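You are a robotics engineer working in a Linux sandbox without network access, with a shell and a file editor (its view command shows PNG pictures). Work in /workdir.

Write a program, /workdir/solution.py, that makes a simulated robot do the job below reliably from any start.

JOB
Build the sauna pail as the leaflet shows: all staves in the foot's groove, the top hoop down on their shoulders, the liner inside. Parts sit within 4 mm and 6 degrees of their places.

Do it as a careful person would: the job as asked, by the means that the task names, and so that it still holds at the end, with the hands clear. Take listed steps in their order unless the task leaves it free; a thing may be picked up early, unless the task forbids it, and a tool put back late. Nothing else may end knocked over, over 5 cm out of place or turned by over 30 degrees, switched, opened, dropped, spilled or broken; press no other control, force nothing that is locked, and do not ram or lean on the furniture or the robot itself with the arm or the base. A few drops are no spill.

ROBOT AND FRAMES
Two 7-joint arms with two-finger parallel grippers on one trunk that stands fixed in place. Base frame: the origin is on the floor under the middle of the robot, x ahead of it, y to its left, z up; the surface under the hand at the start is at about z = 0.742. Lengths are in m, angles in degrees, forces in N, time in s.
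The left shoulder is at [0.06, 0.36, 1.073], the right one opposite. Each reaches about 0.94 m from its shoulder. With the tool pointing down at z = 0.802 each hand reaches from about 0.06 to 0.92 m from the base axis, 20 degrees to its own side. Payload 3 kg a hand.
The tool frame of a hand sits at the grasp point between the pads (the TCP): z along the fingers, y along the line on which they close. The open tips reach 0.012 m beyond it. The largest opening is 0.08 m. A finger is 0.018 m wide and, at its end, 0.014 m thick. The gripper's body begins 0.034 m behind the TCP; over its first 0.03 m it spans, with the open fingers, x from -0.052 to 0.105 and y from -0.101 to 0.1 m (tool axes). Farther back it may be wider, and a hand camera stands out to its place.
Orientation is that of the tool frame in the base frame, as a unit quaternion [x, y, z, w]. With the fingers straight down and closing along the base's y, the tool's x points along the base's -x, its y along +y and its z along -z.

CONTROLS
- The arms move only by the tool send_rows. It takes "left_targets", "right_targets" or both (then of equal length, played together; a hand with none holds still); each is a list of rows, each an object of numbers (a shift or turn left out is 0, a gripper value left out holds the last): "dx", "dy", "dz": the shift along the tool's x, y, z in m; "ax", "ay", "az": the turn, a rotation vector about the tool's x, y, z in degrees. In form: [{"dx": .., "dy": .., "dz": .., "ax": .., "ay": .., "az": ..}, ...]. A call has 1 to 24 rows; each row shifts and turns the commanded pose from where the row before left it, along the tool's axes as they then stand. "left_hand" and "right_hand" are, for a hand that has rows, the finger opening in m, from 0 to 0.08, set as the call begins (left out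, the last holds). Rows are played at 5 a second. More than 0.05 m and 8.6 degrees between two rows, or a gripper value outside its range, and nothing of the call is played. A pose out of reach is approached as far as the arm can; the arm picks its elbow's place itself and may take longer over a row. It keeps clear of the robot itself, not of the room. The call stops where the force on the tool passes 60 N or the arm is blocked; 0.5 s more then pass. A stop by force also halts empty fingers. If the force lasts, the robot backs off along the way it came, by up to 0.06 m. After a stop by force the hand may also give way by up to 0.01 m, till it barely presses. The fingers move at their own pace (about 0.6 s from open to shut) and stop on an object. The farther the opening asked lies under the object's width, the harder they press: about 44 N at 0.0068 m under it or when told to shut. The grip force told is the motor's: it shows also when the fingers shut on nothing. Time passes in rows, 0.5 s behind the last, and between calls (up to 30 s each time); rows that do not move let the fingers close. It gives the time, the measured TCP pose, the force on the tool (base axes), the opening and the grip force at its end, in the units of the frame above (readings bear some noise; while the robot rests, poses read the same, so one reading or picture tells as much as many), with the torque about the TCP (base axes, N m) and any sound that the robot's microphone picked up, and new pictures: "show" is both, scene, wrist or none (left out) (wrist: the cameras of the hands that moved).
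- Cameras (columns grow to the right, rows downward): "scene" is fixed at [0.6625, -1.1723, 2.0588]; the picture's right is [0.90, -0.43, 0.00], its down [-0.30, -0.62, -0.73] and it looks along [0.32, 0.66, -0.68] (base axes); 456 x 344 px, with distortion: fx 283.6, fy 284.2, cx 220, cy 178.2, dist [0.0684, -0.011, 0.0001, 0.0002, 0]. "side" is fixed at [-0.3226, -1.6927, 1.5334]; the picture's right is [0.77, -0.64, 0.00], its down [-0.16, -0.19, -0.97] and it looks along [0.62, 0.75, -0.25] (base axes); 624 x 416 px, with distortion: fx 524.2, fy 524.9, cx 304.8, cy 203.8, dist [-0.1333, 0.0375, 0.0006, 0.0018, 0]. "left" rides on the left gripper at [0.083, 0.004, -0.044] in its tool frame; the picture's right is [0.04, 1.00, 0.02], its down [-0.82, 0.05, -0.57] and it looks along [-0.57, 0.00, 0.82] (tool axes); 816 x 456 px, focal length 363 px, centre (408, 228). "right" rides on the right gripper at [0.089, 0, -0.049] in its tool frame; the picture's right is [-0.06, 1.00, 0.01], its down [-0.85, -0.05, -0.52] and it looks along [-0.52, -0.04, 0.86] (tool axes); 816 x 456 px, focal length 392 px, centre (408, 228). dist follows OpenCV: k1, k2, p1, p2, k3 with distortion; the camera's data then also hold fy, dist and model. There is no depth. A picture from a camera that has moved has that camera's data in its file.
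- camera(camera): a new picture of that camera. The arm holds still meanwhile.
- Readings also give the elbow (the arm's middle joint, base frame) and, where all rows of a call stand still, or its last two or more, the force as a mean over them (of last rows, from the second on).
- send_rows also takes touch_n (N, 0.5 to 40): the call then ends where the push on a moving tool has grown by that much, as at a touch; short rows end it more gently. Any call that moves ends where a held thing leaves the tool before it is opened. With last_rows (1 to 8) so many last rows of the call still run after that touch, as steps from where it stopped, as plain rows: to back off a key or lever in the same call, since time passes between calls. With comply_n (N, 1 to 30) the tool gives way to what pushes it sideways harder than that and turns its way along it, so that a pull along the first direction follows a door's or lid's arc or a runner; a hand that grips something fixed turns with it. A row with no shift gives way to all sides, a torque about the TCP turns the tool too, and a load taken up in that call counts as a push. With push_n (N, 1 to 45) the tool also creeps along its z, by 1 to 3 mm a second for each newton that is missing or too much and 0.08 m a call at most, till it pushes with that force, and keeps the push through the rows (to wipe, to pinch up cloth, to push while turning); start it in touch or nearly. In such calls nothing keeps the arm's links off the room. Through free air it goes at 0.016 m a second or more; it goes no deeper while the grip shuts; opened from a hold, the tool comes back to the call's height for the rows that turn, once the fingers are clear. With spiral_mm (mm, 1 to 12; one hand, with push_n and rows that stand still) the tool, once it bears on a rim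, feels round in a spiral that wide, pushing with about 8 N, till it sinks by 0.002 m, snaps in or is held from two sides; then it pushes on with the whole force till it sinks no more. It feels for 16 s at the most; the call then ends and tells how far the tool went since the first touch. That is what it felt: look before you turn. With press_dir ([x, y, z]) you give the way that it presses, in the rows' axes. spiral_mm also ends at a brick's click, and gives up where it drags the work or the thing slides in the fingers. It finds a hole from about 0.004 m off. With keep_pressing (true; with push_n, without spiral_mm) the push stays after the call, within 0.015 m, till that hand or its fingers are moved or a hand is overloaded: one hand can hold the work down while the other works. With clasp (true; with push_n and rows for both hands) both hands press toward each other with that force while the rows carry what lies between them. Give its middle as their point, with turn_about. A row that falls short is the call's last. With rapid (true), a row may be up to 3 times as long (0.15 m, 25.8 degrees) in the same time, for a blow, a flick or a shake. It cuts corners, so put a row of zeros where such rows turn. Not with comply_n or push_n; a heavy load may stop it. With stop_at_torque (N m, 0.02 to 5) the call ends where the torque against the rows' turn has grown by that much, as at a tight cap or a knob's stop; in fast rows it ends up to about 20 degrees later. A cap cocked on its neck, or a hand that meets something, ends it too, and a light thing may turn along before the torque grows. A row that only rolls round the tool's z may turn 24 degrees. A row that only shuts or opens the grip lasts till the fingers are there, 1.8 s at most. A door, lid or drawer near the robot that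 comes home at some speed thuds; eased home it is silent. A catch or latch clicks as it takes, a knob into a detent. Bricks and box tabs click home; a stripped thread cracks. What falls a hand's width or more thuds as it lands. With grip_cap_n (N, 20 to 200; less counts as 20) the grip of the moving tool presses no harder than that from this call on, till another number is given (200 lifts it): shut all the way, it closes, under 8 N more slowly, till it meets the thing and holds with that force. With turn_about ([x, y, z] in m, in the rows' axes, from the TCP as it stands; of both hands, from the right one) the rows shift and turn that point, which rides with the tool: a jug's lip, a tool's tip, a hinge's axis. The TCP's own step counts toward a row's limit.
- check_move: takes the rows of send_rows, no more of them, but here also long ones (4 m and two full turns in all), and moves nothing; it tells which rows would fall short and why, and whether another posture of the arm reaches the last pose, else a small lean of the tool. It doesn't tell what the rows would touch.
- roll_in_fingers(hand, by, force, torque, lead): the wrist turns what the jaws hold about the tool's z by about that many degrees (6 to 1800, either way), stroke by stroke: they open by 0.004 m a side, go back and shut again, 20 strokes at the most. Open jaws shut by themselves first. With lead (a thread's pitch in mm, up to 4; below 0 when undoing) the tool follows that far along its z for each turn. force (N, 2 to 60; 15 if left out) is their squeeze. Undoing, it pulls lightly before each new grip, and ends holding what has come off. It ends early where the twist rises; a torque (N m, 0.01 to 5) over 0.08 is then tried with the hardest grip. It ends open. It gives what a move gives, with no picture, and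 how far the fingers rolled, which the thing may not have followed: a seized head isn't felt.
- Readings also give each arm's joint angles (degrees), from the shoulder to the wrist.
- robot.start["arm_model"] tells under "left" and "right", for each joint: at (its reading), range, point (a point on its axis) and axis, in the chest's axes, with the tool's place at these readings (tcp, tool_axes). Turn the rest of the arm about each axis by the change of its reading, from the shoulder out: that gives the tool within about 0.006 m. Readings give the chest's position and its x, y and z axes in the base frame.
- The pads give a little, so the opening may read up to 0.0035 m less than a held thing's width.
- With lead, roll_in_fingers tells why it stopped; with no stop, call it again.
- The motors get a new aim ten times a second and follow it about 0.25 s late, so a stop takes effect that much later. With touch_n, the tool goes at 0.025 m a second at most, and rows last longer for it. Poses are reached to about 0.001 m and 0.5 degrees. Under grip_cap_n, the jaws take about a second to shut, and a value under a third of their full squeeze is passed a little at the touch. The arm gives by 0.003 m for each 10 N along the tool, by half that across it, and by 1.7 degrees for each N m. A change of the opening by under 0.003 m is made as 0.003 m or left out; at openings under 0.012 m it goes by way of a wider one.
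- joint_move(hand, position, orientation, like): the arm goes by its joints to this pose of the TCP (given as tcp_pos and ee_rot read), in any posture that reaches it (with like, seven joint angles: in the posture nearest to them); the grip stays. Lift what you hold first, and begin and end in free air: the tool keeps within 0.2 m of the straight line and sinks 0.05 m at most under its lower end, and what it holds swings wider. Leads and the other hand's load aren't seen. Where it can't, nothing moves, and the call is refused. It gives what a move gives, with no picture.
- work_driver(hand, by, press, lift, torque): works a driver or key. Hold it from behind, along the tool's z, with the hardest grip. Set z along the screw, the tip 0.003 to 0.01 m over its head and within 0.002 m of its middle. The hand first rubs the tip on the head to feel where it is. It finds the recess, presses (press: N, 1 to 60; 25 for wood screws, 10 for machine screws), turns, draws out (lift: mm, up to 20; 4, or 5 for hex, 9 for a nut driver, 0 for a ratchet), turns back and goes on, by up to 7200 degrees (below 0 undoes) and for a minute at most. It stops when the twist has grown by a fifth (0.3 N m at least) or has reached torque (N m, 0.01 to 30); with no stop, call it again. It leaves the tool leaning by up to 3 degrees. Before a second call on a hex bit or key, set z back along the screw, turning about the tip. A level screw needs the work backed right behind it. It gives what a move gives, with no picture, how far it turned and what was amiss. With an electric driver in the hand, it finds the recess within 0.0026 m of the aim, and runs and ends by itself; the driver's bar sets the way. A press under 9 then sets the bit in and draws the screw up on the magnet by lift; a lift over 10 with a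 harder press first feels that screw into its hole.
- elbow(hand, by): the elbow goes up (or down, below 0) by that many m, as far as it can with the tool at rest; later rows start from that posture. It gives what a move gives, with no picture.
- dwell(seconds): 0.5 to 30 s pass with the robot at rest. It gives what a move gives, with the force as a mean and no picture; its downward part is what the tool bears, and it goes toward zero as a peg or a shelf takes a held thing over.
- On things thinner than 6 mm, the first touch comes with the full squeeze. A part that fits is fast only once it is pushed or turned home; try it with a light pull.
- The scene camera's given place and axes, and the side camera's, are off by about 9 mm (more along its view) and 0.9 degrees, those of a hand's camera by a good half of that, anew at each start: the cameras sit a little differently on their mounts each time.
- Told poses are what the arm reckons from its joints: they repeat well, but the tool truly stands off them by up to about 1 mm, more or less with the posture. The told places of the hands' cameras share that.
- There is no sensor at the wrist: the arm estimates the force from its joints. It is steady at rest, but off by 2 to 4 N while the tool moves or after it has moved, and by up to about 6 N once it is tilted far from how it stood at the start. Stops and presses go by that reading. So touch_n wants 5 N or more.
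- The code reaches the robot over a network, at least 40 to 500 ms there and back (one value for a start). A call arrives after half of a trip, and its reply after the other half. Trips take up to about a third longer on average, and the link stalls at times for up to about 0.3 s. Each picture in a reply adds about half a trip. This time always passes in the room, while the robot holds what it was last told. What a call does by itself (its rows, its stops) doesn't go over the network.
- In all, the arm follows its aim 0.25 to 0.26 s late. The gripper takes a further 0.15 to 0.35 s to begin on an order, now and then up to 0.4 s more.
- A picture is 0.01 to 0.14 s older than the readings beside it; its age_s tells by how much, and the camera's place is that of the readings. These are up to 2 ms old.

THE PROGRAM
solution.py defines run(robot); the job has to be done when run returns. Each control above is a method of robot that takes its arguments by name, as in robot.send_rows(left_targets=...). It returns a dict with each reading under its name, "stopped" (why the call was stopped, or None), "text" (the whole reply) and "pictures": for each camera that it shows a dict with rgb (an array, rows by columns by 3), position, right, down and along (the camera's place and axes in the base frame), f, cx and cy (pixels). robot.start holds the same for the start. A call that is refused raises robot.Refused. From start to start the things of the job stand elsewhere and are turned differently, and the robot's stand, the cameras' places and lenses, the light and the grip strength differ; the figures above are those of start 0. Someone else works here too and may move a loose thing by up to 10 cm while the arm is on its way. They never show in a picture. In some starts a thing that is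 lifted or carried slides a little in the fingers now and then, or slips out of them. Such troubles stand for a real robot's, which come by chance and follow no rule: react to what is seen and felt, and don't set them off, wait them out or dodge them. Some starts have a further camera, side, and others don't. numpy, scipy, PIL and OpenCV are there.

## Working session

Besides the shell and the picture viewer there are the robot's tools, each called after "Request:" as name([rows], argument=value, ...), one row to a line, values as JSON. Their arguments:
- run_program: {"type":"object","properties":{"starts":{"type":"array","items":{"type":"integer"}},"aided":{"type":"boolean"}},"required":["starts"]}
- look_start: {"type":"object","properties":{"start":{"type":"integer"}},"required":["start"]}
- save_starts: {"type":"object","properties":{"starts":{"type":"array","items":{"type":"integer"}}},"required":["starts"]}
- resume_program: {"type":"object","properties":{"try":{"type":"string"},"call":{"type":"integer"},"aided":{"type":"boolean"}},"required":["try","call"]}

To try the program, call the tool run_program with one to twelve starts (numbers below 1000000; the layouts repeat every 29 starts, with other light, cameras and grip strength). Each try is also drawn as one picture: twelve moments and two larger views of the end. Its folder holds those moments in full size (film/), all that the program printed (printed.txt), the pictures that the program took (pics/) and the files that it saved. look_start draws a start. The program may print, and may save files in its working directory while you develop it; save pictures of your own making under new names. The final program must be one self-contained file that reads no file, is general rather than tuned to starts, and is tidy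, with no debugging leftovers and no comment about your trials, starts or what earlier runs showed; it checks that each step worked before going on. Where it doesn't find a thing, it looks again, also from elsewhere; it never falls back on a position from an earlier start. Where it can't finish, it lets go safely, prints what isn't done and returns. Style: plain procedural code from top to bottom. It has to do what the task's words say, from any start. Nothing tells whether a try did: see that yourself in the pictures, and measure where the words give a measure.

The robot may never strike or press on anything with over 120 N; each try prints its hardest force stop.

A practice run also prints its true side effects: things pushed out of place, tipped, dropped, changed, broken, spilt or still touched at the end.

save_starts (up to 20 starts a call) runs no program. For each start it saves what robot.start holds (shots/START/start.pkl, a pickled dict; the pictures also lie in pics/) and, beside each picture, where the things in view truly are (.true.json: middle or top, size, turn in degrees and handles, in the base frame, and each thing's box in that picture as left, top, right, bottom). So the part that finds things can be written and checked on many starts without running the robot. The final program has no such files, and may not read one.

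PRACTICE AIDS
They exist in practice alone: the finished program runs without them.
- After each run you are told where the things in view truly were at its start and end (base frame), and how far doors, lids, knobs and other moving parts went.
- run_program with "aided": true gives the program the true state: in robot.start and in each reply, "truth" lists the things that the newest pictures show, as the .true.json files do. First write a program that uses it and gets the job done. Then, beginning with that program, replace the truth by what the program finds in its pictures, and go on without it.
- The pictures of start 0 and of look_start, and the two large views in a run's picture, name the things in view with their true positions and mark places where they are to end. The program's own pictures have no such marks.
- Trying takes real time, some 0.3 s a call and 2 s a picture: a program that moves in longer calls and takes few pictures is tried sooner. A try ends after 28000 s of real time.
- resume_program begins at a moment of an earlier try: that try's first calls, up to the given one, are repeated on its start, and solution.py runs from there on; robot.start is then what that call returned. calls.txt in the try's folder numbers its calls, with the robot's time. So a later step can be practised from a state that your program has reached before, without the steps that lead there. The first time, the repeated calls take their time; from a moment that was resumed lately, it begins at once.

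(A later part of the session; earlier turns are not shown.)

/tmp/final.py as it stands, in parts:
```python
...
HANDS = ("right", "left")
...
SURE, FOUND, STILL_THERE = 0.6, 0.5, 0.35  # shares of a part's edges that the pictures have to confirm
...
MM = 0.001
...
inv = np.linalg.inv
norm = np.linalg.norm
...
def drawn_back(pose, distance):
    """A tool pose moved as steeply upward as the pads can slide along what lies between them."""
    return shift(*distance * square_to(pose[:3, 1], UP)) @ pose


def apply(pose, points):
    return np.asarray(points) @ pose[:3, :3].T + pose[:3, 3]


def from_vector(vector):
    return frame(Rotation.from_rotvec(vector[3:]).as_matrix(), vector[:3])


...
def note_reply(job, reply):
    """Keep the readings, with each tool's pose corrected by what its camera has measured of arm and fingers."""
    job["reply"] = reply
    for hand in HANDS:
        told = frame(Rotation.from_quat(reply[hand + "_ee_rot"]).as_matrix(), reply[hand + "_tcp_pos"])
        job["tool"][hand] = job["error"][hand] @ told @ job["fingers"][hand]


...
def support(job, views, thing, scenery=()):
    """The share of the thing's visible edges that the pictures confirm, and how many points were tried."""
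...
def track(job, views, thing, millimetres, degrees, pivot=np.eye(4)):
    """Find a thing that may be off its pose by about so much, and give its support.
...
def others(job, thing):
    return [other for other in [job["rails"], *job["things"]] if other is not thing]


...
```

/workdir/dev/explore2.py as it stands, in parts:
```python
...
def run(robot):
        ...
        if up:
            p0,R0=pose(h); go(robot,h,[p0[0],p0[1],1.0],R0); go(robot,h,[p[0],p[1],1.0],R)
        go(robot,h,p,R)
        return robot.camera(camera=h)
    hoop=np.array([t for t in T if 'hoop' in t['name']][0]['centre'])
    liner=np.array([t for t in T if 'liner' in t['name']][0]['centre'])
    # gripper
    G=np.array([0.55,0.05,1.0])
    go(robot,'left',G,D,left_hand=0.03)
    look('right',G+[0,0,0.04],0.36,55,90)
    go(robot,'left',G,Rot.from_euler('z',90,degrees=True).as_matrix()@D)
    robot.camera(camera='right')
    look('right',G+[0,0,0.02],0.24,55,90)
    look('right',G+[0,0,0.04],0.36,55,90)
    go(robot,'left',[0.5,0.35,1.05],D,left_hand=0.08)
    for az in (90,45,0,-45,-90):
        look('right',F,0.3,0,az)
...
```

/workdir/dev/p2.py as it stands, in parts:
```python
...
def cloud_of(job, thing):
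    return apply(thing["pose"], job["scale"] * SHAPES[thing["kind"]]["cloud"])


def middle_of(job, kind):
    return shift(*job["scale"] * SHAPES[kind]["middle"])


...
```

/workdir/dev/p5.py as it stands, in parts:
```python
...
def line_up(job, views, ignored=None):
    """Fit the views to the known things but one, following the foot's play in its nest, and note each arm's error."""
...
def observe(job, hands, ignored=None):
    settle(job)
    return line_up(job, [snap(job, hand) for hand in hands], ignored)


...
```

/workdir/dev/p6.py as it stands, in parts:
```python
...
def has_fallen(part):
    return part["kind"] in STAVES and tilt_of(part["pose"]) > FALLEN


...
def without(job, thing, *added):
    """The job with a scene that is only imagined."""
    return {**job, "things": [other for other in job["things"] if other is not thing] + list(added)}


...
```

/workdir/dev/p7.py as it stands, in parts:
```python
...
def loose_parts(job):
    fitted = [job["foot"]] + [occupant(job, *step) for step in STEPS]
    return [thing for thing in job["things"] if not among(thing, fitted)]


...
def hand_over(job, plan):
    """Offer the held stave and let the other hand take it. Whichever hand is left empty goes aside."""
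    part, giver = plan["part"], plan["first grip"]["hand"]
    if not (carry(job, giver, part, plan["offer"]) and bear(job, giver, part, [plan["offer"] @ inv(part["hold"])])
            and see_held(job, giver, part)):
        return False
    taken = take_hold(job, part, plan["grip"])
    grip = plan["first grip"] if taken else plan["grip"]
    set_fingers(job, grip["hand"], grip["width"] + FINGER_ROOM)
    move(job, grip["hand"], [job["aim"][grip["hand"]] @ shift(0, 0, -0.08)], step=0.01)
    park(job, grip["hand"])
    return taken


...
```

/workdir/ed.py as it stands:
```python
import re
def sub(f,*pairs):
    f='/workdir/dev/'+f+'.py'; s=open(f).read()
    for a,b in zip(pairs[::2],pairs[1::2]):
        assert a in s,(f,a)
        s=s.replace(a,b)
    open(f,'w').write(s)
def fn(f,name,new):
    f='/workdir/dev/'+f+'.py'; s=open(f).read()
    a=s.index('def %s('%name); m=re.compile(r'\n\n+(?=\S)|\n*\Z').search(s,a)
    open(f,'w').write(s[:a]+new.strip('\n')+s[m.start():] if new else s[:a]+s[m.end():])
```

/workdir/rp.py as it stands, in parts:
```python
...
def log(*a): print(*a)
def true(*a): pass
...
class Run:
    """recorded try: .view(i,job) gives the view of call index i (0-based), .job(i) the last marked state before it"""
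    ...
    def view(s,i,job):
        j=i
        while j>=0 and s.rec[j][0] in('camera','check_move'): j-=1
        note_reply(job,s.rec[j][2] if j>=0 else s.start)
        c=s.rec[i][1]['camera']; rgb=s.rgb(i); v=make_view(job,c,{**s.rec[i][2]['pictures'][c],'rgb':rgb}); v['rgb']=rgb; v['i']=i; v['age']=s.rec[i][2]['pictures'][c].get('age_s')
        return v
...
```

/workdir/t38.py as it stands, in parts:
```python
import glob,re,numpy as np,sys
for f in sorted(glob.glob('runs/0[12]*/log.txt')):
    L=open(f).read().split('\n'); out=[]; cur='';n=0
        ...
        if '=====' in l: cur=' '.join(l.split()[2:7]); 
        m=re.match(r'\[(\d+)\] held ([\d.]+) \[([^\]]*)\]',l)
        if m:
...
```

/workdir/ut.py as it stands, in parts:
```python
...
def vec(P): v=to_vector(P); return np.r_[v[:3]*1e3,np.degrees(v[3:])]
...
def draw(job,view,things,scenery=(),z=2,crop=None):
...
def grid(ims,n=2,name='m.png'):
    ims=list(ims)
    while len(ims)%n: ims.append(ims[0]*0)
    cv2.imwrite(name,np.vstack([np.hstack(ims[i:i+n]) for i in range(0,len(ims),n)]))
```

View /workdir/m.png

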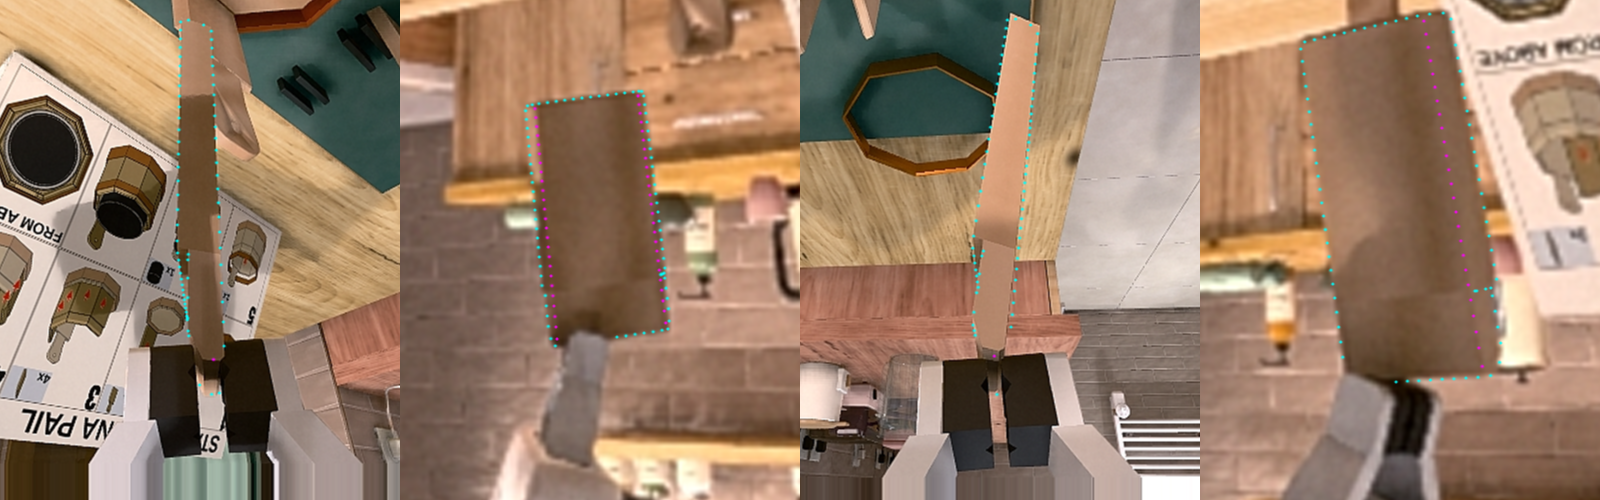

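```bash
cd /workdir && cat > t41.py <<'EOF'
from rp import *
import ut,re
ut.log=lambda *a:None
for d in sys.argv[1:]:
    R=Run(d); L=open(R.d+'/log.txt').read(); gains=[]
    for n in [int(m) for m in re.findall(r'\[(\d+)\] held',L)][:26]:
        job=R.job(n-1); c=max(i for i in range(n) if any(R.rec[i][1].get(h+'_hand')==0.0 for h in HANDS)); hand='left' if 'left_hand' in R.rec[c][1] else 'right'
        cam=max(i for i in R.cams if i<c); line_up(job,[R.view(cam,job)]); note_reply(job,R.rec[c-1][2]); T=job['tool'][hand]
        part=min(job['things'],key=lambda t:norm(cloud_of(job,t)-T[:3,3],axis=1).min())
        if norm(cloud_of(job,part)-T[:3,3],axis=1).min()>.02: continue
        hold=inv(T)@part['pose']
        V=line_up(job,[R.view(i,job) for i in (n-2,n-1)],part); tool=V[HANDS.index(hand)]['pose']; part['pose']=tool@hold
        q=track(job,V,part,(2.5,0.6,2.5),(1.5,3,1),inv(hold)); best=(0,None)
        for drop in range(0,21,3):
            t={**part,'pose':drawn_back(tool,-drop*MM)@hold}
            s=track(without(job,part),V,t,(3,.6,3),(3,7,1),inv(t['pose'])@tool)
            if s>best[0]: best=(s,t['pose'])
        gains.append(best[0]-q)
        if best[0]>q+0.03: print(d,n,part['kind'],round(q,2),vec(inv(tool)@part['pose']@inv(hold)).round(1),round(best[0],2),vec(inv(tool)@best[1]@inv(hold)).round(1),'foot end moves',(best[1]-part['pose'])[:3,3].round(4)*1e3)
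    print(d,len(gains),flush=True)
EOF
(timeout 570 python3 t41.py 022_start29 022_start46 022_start30 022_start31 017_start0 017_start3 017_start16 > /tmp/a.txt 2>&1 &  timeout 570 python3 t41.py 022_start38 022_start39 022_start41 022_start47 017_start13 017_start7 017_start11 > /tmp/b.txt 2>&1; wait); cat /tmp/a.txt /tmp/b.txt | sed -E 's/  +/ /g; s/\[ /[/g'
```

```text
022_start29 78 stave 0.57 [0.1 0. 5.6 -3.9 4.9 0.2] 0.75 [2.4 0.2 14.2 -4. 5.7 0.7] foot end moves [-1.6 -0.4 -9. ]
022_start29 82 stave 0.34 [1. -0. -0.4 0.2 -0.3 -0.1] 0.54 [4. 1.7 16.5 -10.9 7.1 1.5] foot end moves [-21.7 -5.7 -18.6]
022_start29 8
022_start46 121 stave 0.72 [-2.4 0.5 0.3 0.5 -0.3 0.1] 0.75 [-1.4 1.1 -0.4 0.5 0. 0.3] foot end moves [-1.2 0.6 0.8]
022_start46 163 stave 0.56 [-0.6 -0.2 0.6 -0.4 0.4 -0.2] 0.63 [-1.3 -0. 0.7 -0.2 -2.5 -0. ] foot end moves [1.1 0.3 -1.3]
022_start46 209 stave 0.64 [-1.1 -0.1 -0.3 0.4 -0.2 -0.1] 0.69 [-1.3 -0.3 -0.4 -0.3 -0.3 0. ] foot end moves [0.1 0.2 0.3]
022_start46 307 stave 0.71 [-0.2 -0.1 0.2 -1.5 -0.1 1.3] 0.79 [-0.1 0.4 0.1 -1.7 -0.1 0.2] foot end moves [0.3 0.8 0.2]
022_start46 480 stave 0.78 [-0.1 0.1 0.2 -1.4 -0.6 -0.2] 0.82 [-2.4 -0.3 2.6 -1.7 1.1 -0.3] foot end moves [-0.4 0.5 -2.4]
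022_start46 24
022_start30 142 stave 0.7 [0.3 -0.2 0.1 -0.7 -0.7 0.2] 0.87 [0.3 -0.4 -0.1 -2. -0.3 -0.1] foot end moves [-1. 1.8 0.1]
022_start30 353 hoop 0.74 [-0.7 0.4 4.7 -3.6 -0.1 0.6] 0.79 [-0.4 1. 4.7 -3.7 0. 0.2] foot end moves [0.2 0.7 -0.1]
022_start30 358 hoop 0.72 [-0.7 0.3 4.2 -4.1 -0.1 0.7] 0.79 [-0.3 1.1 4.6 -4.1 0.1 0.1] foot end moves [0.2 0.8 -0.4]
022_start30 24
022_start31 215 stave 0.61 [-0.9 0.4 -0.1 0.6 0.2 0. ] 0.64 [-1.4 0.5 -0.1 0.8 0.5 0.1] foot end moves [-0.2 -0. 0. ]
022_start31 220 stave 0.61 [-0.6 0.3 -0.8 0.6 0. -0. ] 0.66 [-0.8 0.6 -0.9 0.9 0.4 0.1] foot end moves [-0.5 0.3 0. ]
022_start31 307 stave 0.64 [-0.8 0. 0.6 -0.7 0.6 0.6] 0.68 [-1. -0.3 0.8 -1.1 0.7 -0.3] foot end moves [0.2 -0.4 -0.2]
022_start31 24
017_start0 391 liner 0.45 [0.1 -0. -0. 0.5 0.5 0. ] 0.5 [2.4 0.2 -2.9 -1. -0.7 0.3] foot end moves [2.9 -0.1 1.2]
017_start0 418 liner 0.55 [0. -1.3 -1.9 1.3 -0.7 -0. ] 0.61 [-0.3 -0.6 -3.4 2. -0. 0. ] foot end moves [-0.9 -0.4 0.9]
017_start0 25
017_start3 248 stave 0.66 [0.5 0.8 1.2 1.1 -0.1 0.1] 0.71 [0.2 0.9 0.7 1.2 0.2 0. ] foot end moves [-0.2 -0.3 0.5]
017_start3 334 hoop 0.6 [0.6 -0.5 1. -2. -0. -0. ] 0.66 [0.4 -0.1 0.4 -2.1 0.1 0.4] foot end moves [-0.6 0.2 0.3]
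017_start3 387 liner 0.47 [2.6 -0.5 -3.1 3. -0.1 -0.4] 0.58 [2. -0.7 -1.2 2.8 0.2 -0.2] foot end moves [0.3 0.1 -1.7]
017_start3 396 liner 0.53 [1.3 -0.1 -0.9 0.3 -1.4 -0.2] 0.58 [2.7 -1.2 -2.5 2.5 -0.3 -0.2] foot end moves [4. -4.2 -0.7]
017_start3 424 liner 0.56 [-2.2 0.8 1.7 -1.6 0.1 -0.4] 0.59 [-2.5 0.7 2.4 -1.8 0.6 -0.3] foot end moves [0.5 -0.4 -0.9]
017_start3 23
017_start16 244 liner 0.62 [0.8 0.7 0.3 0.1 -0.7 0.1] 0.69 [0.2 0.8 0. -1.7 -0.4 -0.1] foot end moves [-1.8 -2.8 -1.7]
017_start16 24
022_start38 26
022_start39 251 stave 0.74 [-0.2 -0.4 0.4 1.9 0.8 -0.3] 0.78 [-0.1 -0.5 1.2 1.9 -0.4 -0.2] foot end moves [1.7 1.1 -0.7]
022_start39 20
022_start41 22
022_start47 19
017_start13 393 liner 0.64 [1.3 0.6 -2.2 -2.3 0.1 0.2] 0.73 [1.1 1.2 -0.8 -1.6 0.1 0.1] foot end moves [0.1 0.5 -0.9]
017_start13 398 liner 0.63 [0.9 0.6 -0.2 -0.8 -0.5 0.1] 0.68 [1.2 1.2 -0.9 -1.7 -0. 0.2] foot end moves [-0.2 -2.4 -0.3]
017_start13 22
017_start7 227 stave 0.75 [-0.2 0. 0.5 0.9 -0.4 -2.3] 0.81 [-0.1 -0.2 0.4 1.6 -0.4 -0.5] foot end moves [-0.7 -0.9 0.1]
017_start7 378 hoop 0.69 [0.1 -0.5 0.1 -1.2 -0.1 -0.3] 0.82 [-0.1 1.1 0.4 -1.2 -0.4 -0.2] foot end moves [-0.2 1.6 -0.3]
017_start7 24
017_start11 194 stave 0.75 [-0.2 -0.1 0.8 1.2 -0.2 0.1] 0.79 [-0. -0.1 2.1 1.2 -0.7 0.1] foot end moves [0.8 -0.7 -1.2]
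017_start11 22
```

```bash
cd /workdir && cat > /tmp/e.py <<'EOF'
import sys; sys.path.insert(0,'/workdir')
from ed import *
fn('p7','see_held','''
def track_held(job, views, part, tool):
    """Find a part in the fingers of this tool, in which it may have slid down and turned, and give its support."""
    part["pose"], scene = tool @ part["hold"], without(job, part)
    quality = track(scene, views, part, (2.5, 0.6, 2.5), (1.5, 3, 1), inv(part["hold"]))
    for attempt, slide in product(range(3), np.arange(0, 0.02, 0.003)):
        if attempt == 0 or quality < SURE:
            trial = {**part, "pose": drawn_back(tool, -slide) @ part["hold"]}
            score = track(scene, views, trial, (3, 0.6, 3), (3 + 2 * attempt, 7, 1), inv(trial["pose"]) @ tool)
            if score > quality + 0.03:
                quality, part["pose"] = score, trial["pose"]
    return quality


def see_held(job, hand, part):
    """Measure how the part sits in the fingers now."""
    views = observe(job, HANDS, part)
    tool = views[HANDS.index(hand)]["pose"]
    quality = track_held(job, views, part, tool)
    log('held',round(quality,2),vec(inv(tool)@part['pose']@inv(part['hold'])),*[np.array(support(job,[v],part,others(job,part))) for v in views])
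    true(job,part,'held, seen')
    if quality > STILL_THERE:
        part["hold"] = inv(tool) @ part["pose"]
    return quality > STILL_THERE
''')
EOF
python3 /tmp/e.py; awk -F'[][]' '$2==100 || $2==200' runs/022_start29/log.txt | grep cand | sed -E 's/  +/ /g' | cut -c1-120 | awk '/0\.[5-9][0-9]?[] ]*$/ || /\] \[0\.[5-9]/' | head -20; cat > t42.py <<'EOF'
from rp import *
import ut
R=Run('022_start29'); job=R.job(100)
V=line_up(job,[R.view(i,job) for i in (93,96,99)])
c=apply(job['board'],[-.14,-.09,.04])
ims=[draw(job,v,loose_parts(job),z=1.5,crop=(c,520,460)) for v in V]
job=R.job(200)
V=line_up(job,[R.view(i,job) for i in (193,196,199)]);c=apply(job['board'],[-.14,-.12,.04])
ims+=[draw(job,v,loose_parts(job),z=1.5,crop=(c,520,460)) for v in V]
grid(ims,3)
EOF
python3 t42.py
```

```text
[100] cand stave [-100.31 -165.88 10.26 -4.1 14.49 -171.77] [0.5 0.56 0.55 0.56]
[100] cand stave [-140.27 -160.6 -9.74 3.02 15.25 -177.72] [0.52 0.55 0.57 0.47]
[100] cand stave [-120.31 -165.74 10.26 3.02 15.25 -177.72] [0.51 0.48 0.5 0.45]
[100] cand stave [-115.34 -170.78 -0.63 -1.35 -14.78 168.99] [0.45 0.55 0.44 0.58]
[100] cand stave [ -90.38 -175.95 -9.74 2.9 -15.21 176.94] [0.51 0.57 0.54 0.43]
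[100] cand stave [-165.3 -165.43 -9.74 2.9 -15.21 176.94] [0.54 0.56 0.5 0.54]
[100] cand stave [-140.31 -165.6 9.37 -1.35 -14.78 168.99] [0.54 0.5 0.48 0.48]
[100] cand stave [ -95.27 -160.92 -9.74 -4.1 14.49 -171.77] [0.57 0.57 0.53 0.49]
[100] cand stave [-175.3 -165.36 -9.74 2.9 -15.21 176.94] [0.5 0.56 0.51 0.52]
[100] cand stave [-110.31 -165.81 0.26 -4.1 14.49 -171.77] [0.52 0.47 0.46 0.48]
[100] cand stave [-130.27 -160.67 -9.74 3.02 15.25 -177.72] [0.55 0.61 0.47 0.64]
[100] cand stave [-115.27 -160.78 -9.74 -4.18 -14.4 170.98] [0.51 0.53 0.54 0.52]
[100] cand stave [-205.48 -190.15 4.9 69.09 -69.57 -69.57] [0.5 0.4 0.5 0.42]
[100] cand stave [-135.03 -125.64 30.09 0.36 103.06 147.18] [0.57 0.47 0.53 0.56]
[100] cand stave [-215.48 -190.09 4.9 69.09 -69.57 -69.57] [0.5 0.39 0.52 0.42]
views [  0.38  -0.14  -0.18   0.01   0.02   0.     0.85 205.5 ] [  0.3   -0.04  -0.23  -0.03   0.02   0.     0.89 188.5 ] [-0.04 -0.06  0.  ]
views [ -0.13   0.01  -0.47  -0.    -0.03  -0.02   0.81 171.  ] [  0.01  -0.07  -0.39  -0.01  -0.01  -0.     0.87 159.5 ] [-0.04 -0.07 -0.01]
```

View /workdir/m.png

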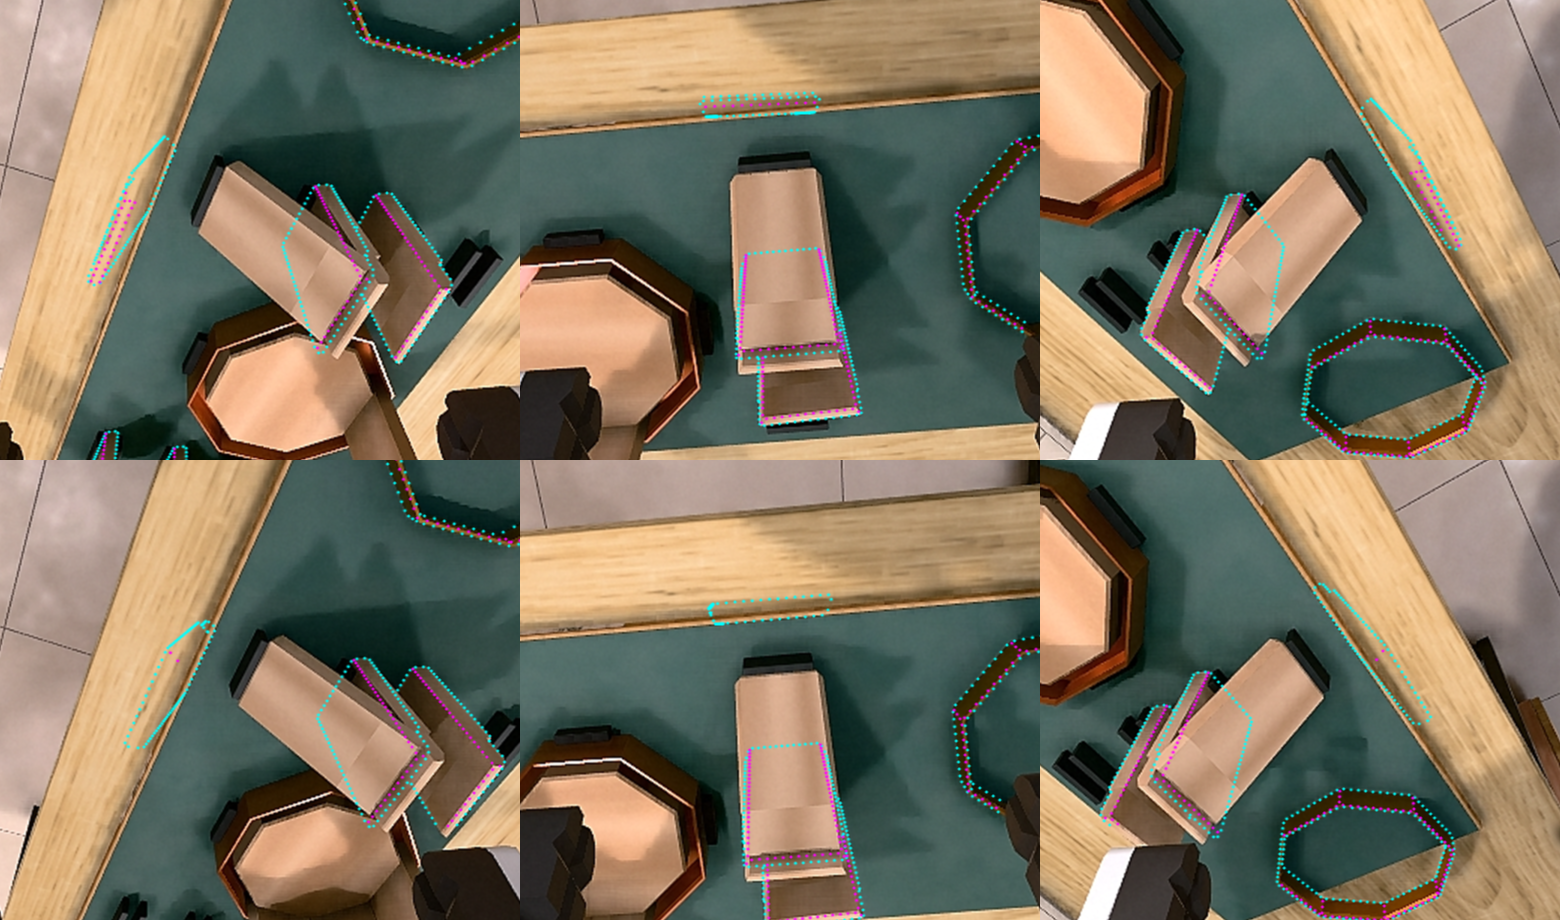

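```bash
cd /workdir && awk -F'[][]' '($2>=106 && $2<=109) || ($2>=153 && $2<=156)|| ($2>=209 && $2<=238)' runs/022_start46/log.txt | sed -E 's/  +/ /g' | cut -c1-170; cat > t42.py <<'EOF'
from rp import *
import ut
R=Run('022_start46'); ims=[]
for n,v in ((109,[-86.74,-160.65,255.72,32.28,-37.83,-94.61]),(156,[-87.98,-160.38,253.03,31.23,-36.71,-93.75])):
    job=R.job(n); part=[t for t in job['things'] if has_fallen(t)][0]; part['pose']=job['board']@from_vector(np.r_[np.array(v[:3])*MM,np.radians(v[3:])])
    V0=line_up(job,[R.view(i,job) for i in (n-5,n-4)],part)
    V=line_up(job,[R.view(n-1,job)],part); c=apply(part['pose'],[0,0,.05]); p0=part['pose']
    ims+=[draw(job,v,[part],z=1.5,crop=(c,380,380)) for v in V0+V]
    for k in range(3):
      for W in (V,V0+V):
        part['pose']=p0; q=track(job,W,part,2,2,middle_of(job,'stave')); print(len(W),round(q,2),vec(inv(p0)@part['pose']),support(job,V,part))
    ims+=[draw(job,v,[part],z=1.5,crop=(c,380,380)) for v in V]
grid(ims,4)
EOF
python3 t42.py
```

```text
[106] views [ 0.13 1.16 -0.03 0.06 0.04 -0.01 0. 0. ] [ -1.69 2.41 0.5 -0.26 -0.05 -0.03 0.56 127.5 ] [-0.07 0.08 -0. ]
[106] held 0.63 [-1.99 0.71 -0.67 0.95 -1.34 0.19] [ 0.64 34. ] [ 0.58 70. ]
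[109] views [ -1.22 0.94 1.35 -0.18 0. -0.09 0.63 229.5 ] [ 0.53 -0.03 -0.02]
[109] check st 0.81/94/0.2 st 0.80/86/0.0 st 0.76/87/0.1 st 0.75/95/0.2 st 0.45/25/0.1 st 0.67/50/0.1 ho 0.74/68/0.1 li 0.44/19/0.1 st 0.31/88/0.3
[109] LOST stave [ -86.74 -160.65 255.72 32.28 -37.83 -94.61]
[153] views [-0.01 0.83 -0.18 0.04 -0.05 0.04 0. 0. ] [ -1.36 2.82 0.07 -0.24 -0.08 -0.12 0.57 127.5 ] [ 0.01 0.11 -0. ]
[153] held 0.62 [-1.55 -0. 0.91 -0.08 -2.47 0. ] [ 0.64 30. ] [ 0.57 75. ]
[156] views [-3.1 2.71 1.24 -0.29 -0.06 -0.09 0. 0. ] [ 0. 0. -0.]
[156] check st 0.13/52/0.0 st 0.71/46/0.1 li 0.62/121/0.2 st 0.33/106/0.3
[156] LOST stave [ 143.25 12.89 0.02 -0.07 0.08 -179.27]
[156] LOST stave [ -87.98 -160.38 253.03 31.23 -36.71 -93.75]
[209] views [-0.14 0.66 -0.26 0.04 -0.03 0.01 0. 0. ] [ -1.37 2.18 -0.54 -0.25 -0.16 0. 0.55 129.5 ] [-0. 0.03 0.01]
[209] held 0.67 [-1.42 -0. -0.37 -0.12 -0.98 0.03] [ 0.7 39. ] [ 0.61 72. ]
[212] views [ -1.29 0.54 0.98 -0.14 -0.04 0.01 0.64 234. ] [ 0.58 0.04 -0.07]
[212] check st 0.84/94/0.2 st 0.80/86/0.1 st 0.76/87/0.1 st 0.76/95/0.1 st 0.64/31/0.1 ho 0.75/70/0.1 li 0.37/20/0.1 st 0.39/82/0.2 st 0.66/33/0.1
[215] views [ -0.58 -1.47 1.24 0.13 0.09 0.03 0.71 235.5 ] [ 0.46 0.12 -0.07]
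[215] check st 0.82/94/0.1 st 0.79/82/0.1 st 0.76/86/0.1 st 0.77/88/0.2 st 0.63/21/0.1 ho 0.73/45/0.2 li 0.63/47/0.2 st 0.76/82/0.0 st 0.65/56/0.1
[215] target [ 0.6 162. ]
[224] views [ -0.64 -0.18 -0.62 0.06 -0.01 0.03 0.74 211. ] [ 0.04 -0.56 0.13 0.04 0.03 0.03 0.74 253. ] [0.15 0.02 0.01]
[224] held 0.84 [ 0.71 0.05 -0.22 1.43 0.23 0.08] [ 0.87 48. ] [ 0.76 79. ]
[229] views [ -1. -0.58 -0.53 0.08 0.01 0.02 0.73 188.5 ] [ 0.07 -0.09 -0.36 0. -0.01 0.02 0.73 174. ] [-0.09 -0.04 0. ]
[229] held 0.86 [ 0.13 -0.02 0.39 0.15 -0.18 0.15] [ 0.84 83. ] [ 0.84 80. ]
[232] stop l 504.9 stopped in row 11 (left hand): touch l [0.3, 0.9, 2.7] 0.0068 
[232] depth (0, 0) -0.3
[238] views [ -1.22 -0.82 -0.42 0.09 0. 0.01 0.72 189.5 ] [ -0.27 -0.16 -0.2 -0.03 -0.05 0.01 0.74 240. ] [0.03 0.06 0.02]
[238] rest 0.85 [ 0.83 98. ] [ 0.83 101.5 ]
[238] misfit [0.4 0.3 0.3 0.2]
[238] ===== stave 1 right w 8 cost 2.4 [-143. -53. 180.] [ 0.72 0.02 0.85 98.92 14.83 2.33] [ 0.84 -0.15 0.85 53.99 12.11 -8.79]
views [0.01 1.13 0.16 0.02 0.02 0.01 0.   0.  ] [ -1.71   2.43   0.55  -0.27  -0.05  -0.03   0.56 127.5 ] [-0.11  0.09 -0.01]
views [ -1.46   1.55   0.98  -0.27  -0.06  -0.13   0.61 226.  ] [ 0.19 -0.02  0.03]
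1 0.69 [ 0.06 -0.33  0.39  1.51 -0.1  -0.52] (0.6898364260954982, 93.5)
3 0.66 [ 2.19 -0.11  0.73  1.63 -0.63 -0.29] (0.6775849855636344, 92.5)
1 0.69 [ 0.01 -0.35  0.43  1.5  -0.08 -0.55] (0.6928879998181339, 93.5)
3 0.65 [ 0.53 -0.32  1.56  1.46  0.62 -0.37] (0.69691912709968, 93.5)
1 0.7 [ 0.03 -0.34  0.35  1.51 -0.1  -0.53] (0.7007310595986206, 93.5)
3 0.67 [ 2.4  -0.26  1.58  1.49 -0.87 -0.3 ] (0.6816249456635565, 92.5)
views [ 0.09  0.97 -0.01  0.   -0.01  0.04  0.    0.  ] [ -1.42   2.81   0.16  -0.26  -0.08  -0.1    0.57 127.5 ] [-0.08  0.13 -0.01]
views [-2.51  3.15  1.53 -0.23 -0.   -0.15  0.    0.  ] [ 0.  0. -0.]
1 0.72 [ 1.41 -1.13  2.25  1.66  0.14 -0.04] (0.7228922740331789, 106.5)
3 0.58 [ 1.62 -0.98  1.51  1.58  0.15  0.05] (0.6449385104670334, 106.5)
1 0.72 [ 1.4  -1.12  2.21  1.66  0.14 -0.04] (0.7228918325897193, 106.5)
3 0.58 [ 1.66 -0.96  1.49  1.58  0.14  0.05] (0.6367163007950446, 106.5)
1 0.72 [ 1.4  -1.12  2.22  1.66  0.13 -0.04] (0.7216006391405959, 106.5)
3 0.58 [ 1.57 -1.01  1.56  1.57  0.16  0.05] (0.6498873011704489, 106.5)
```

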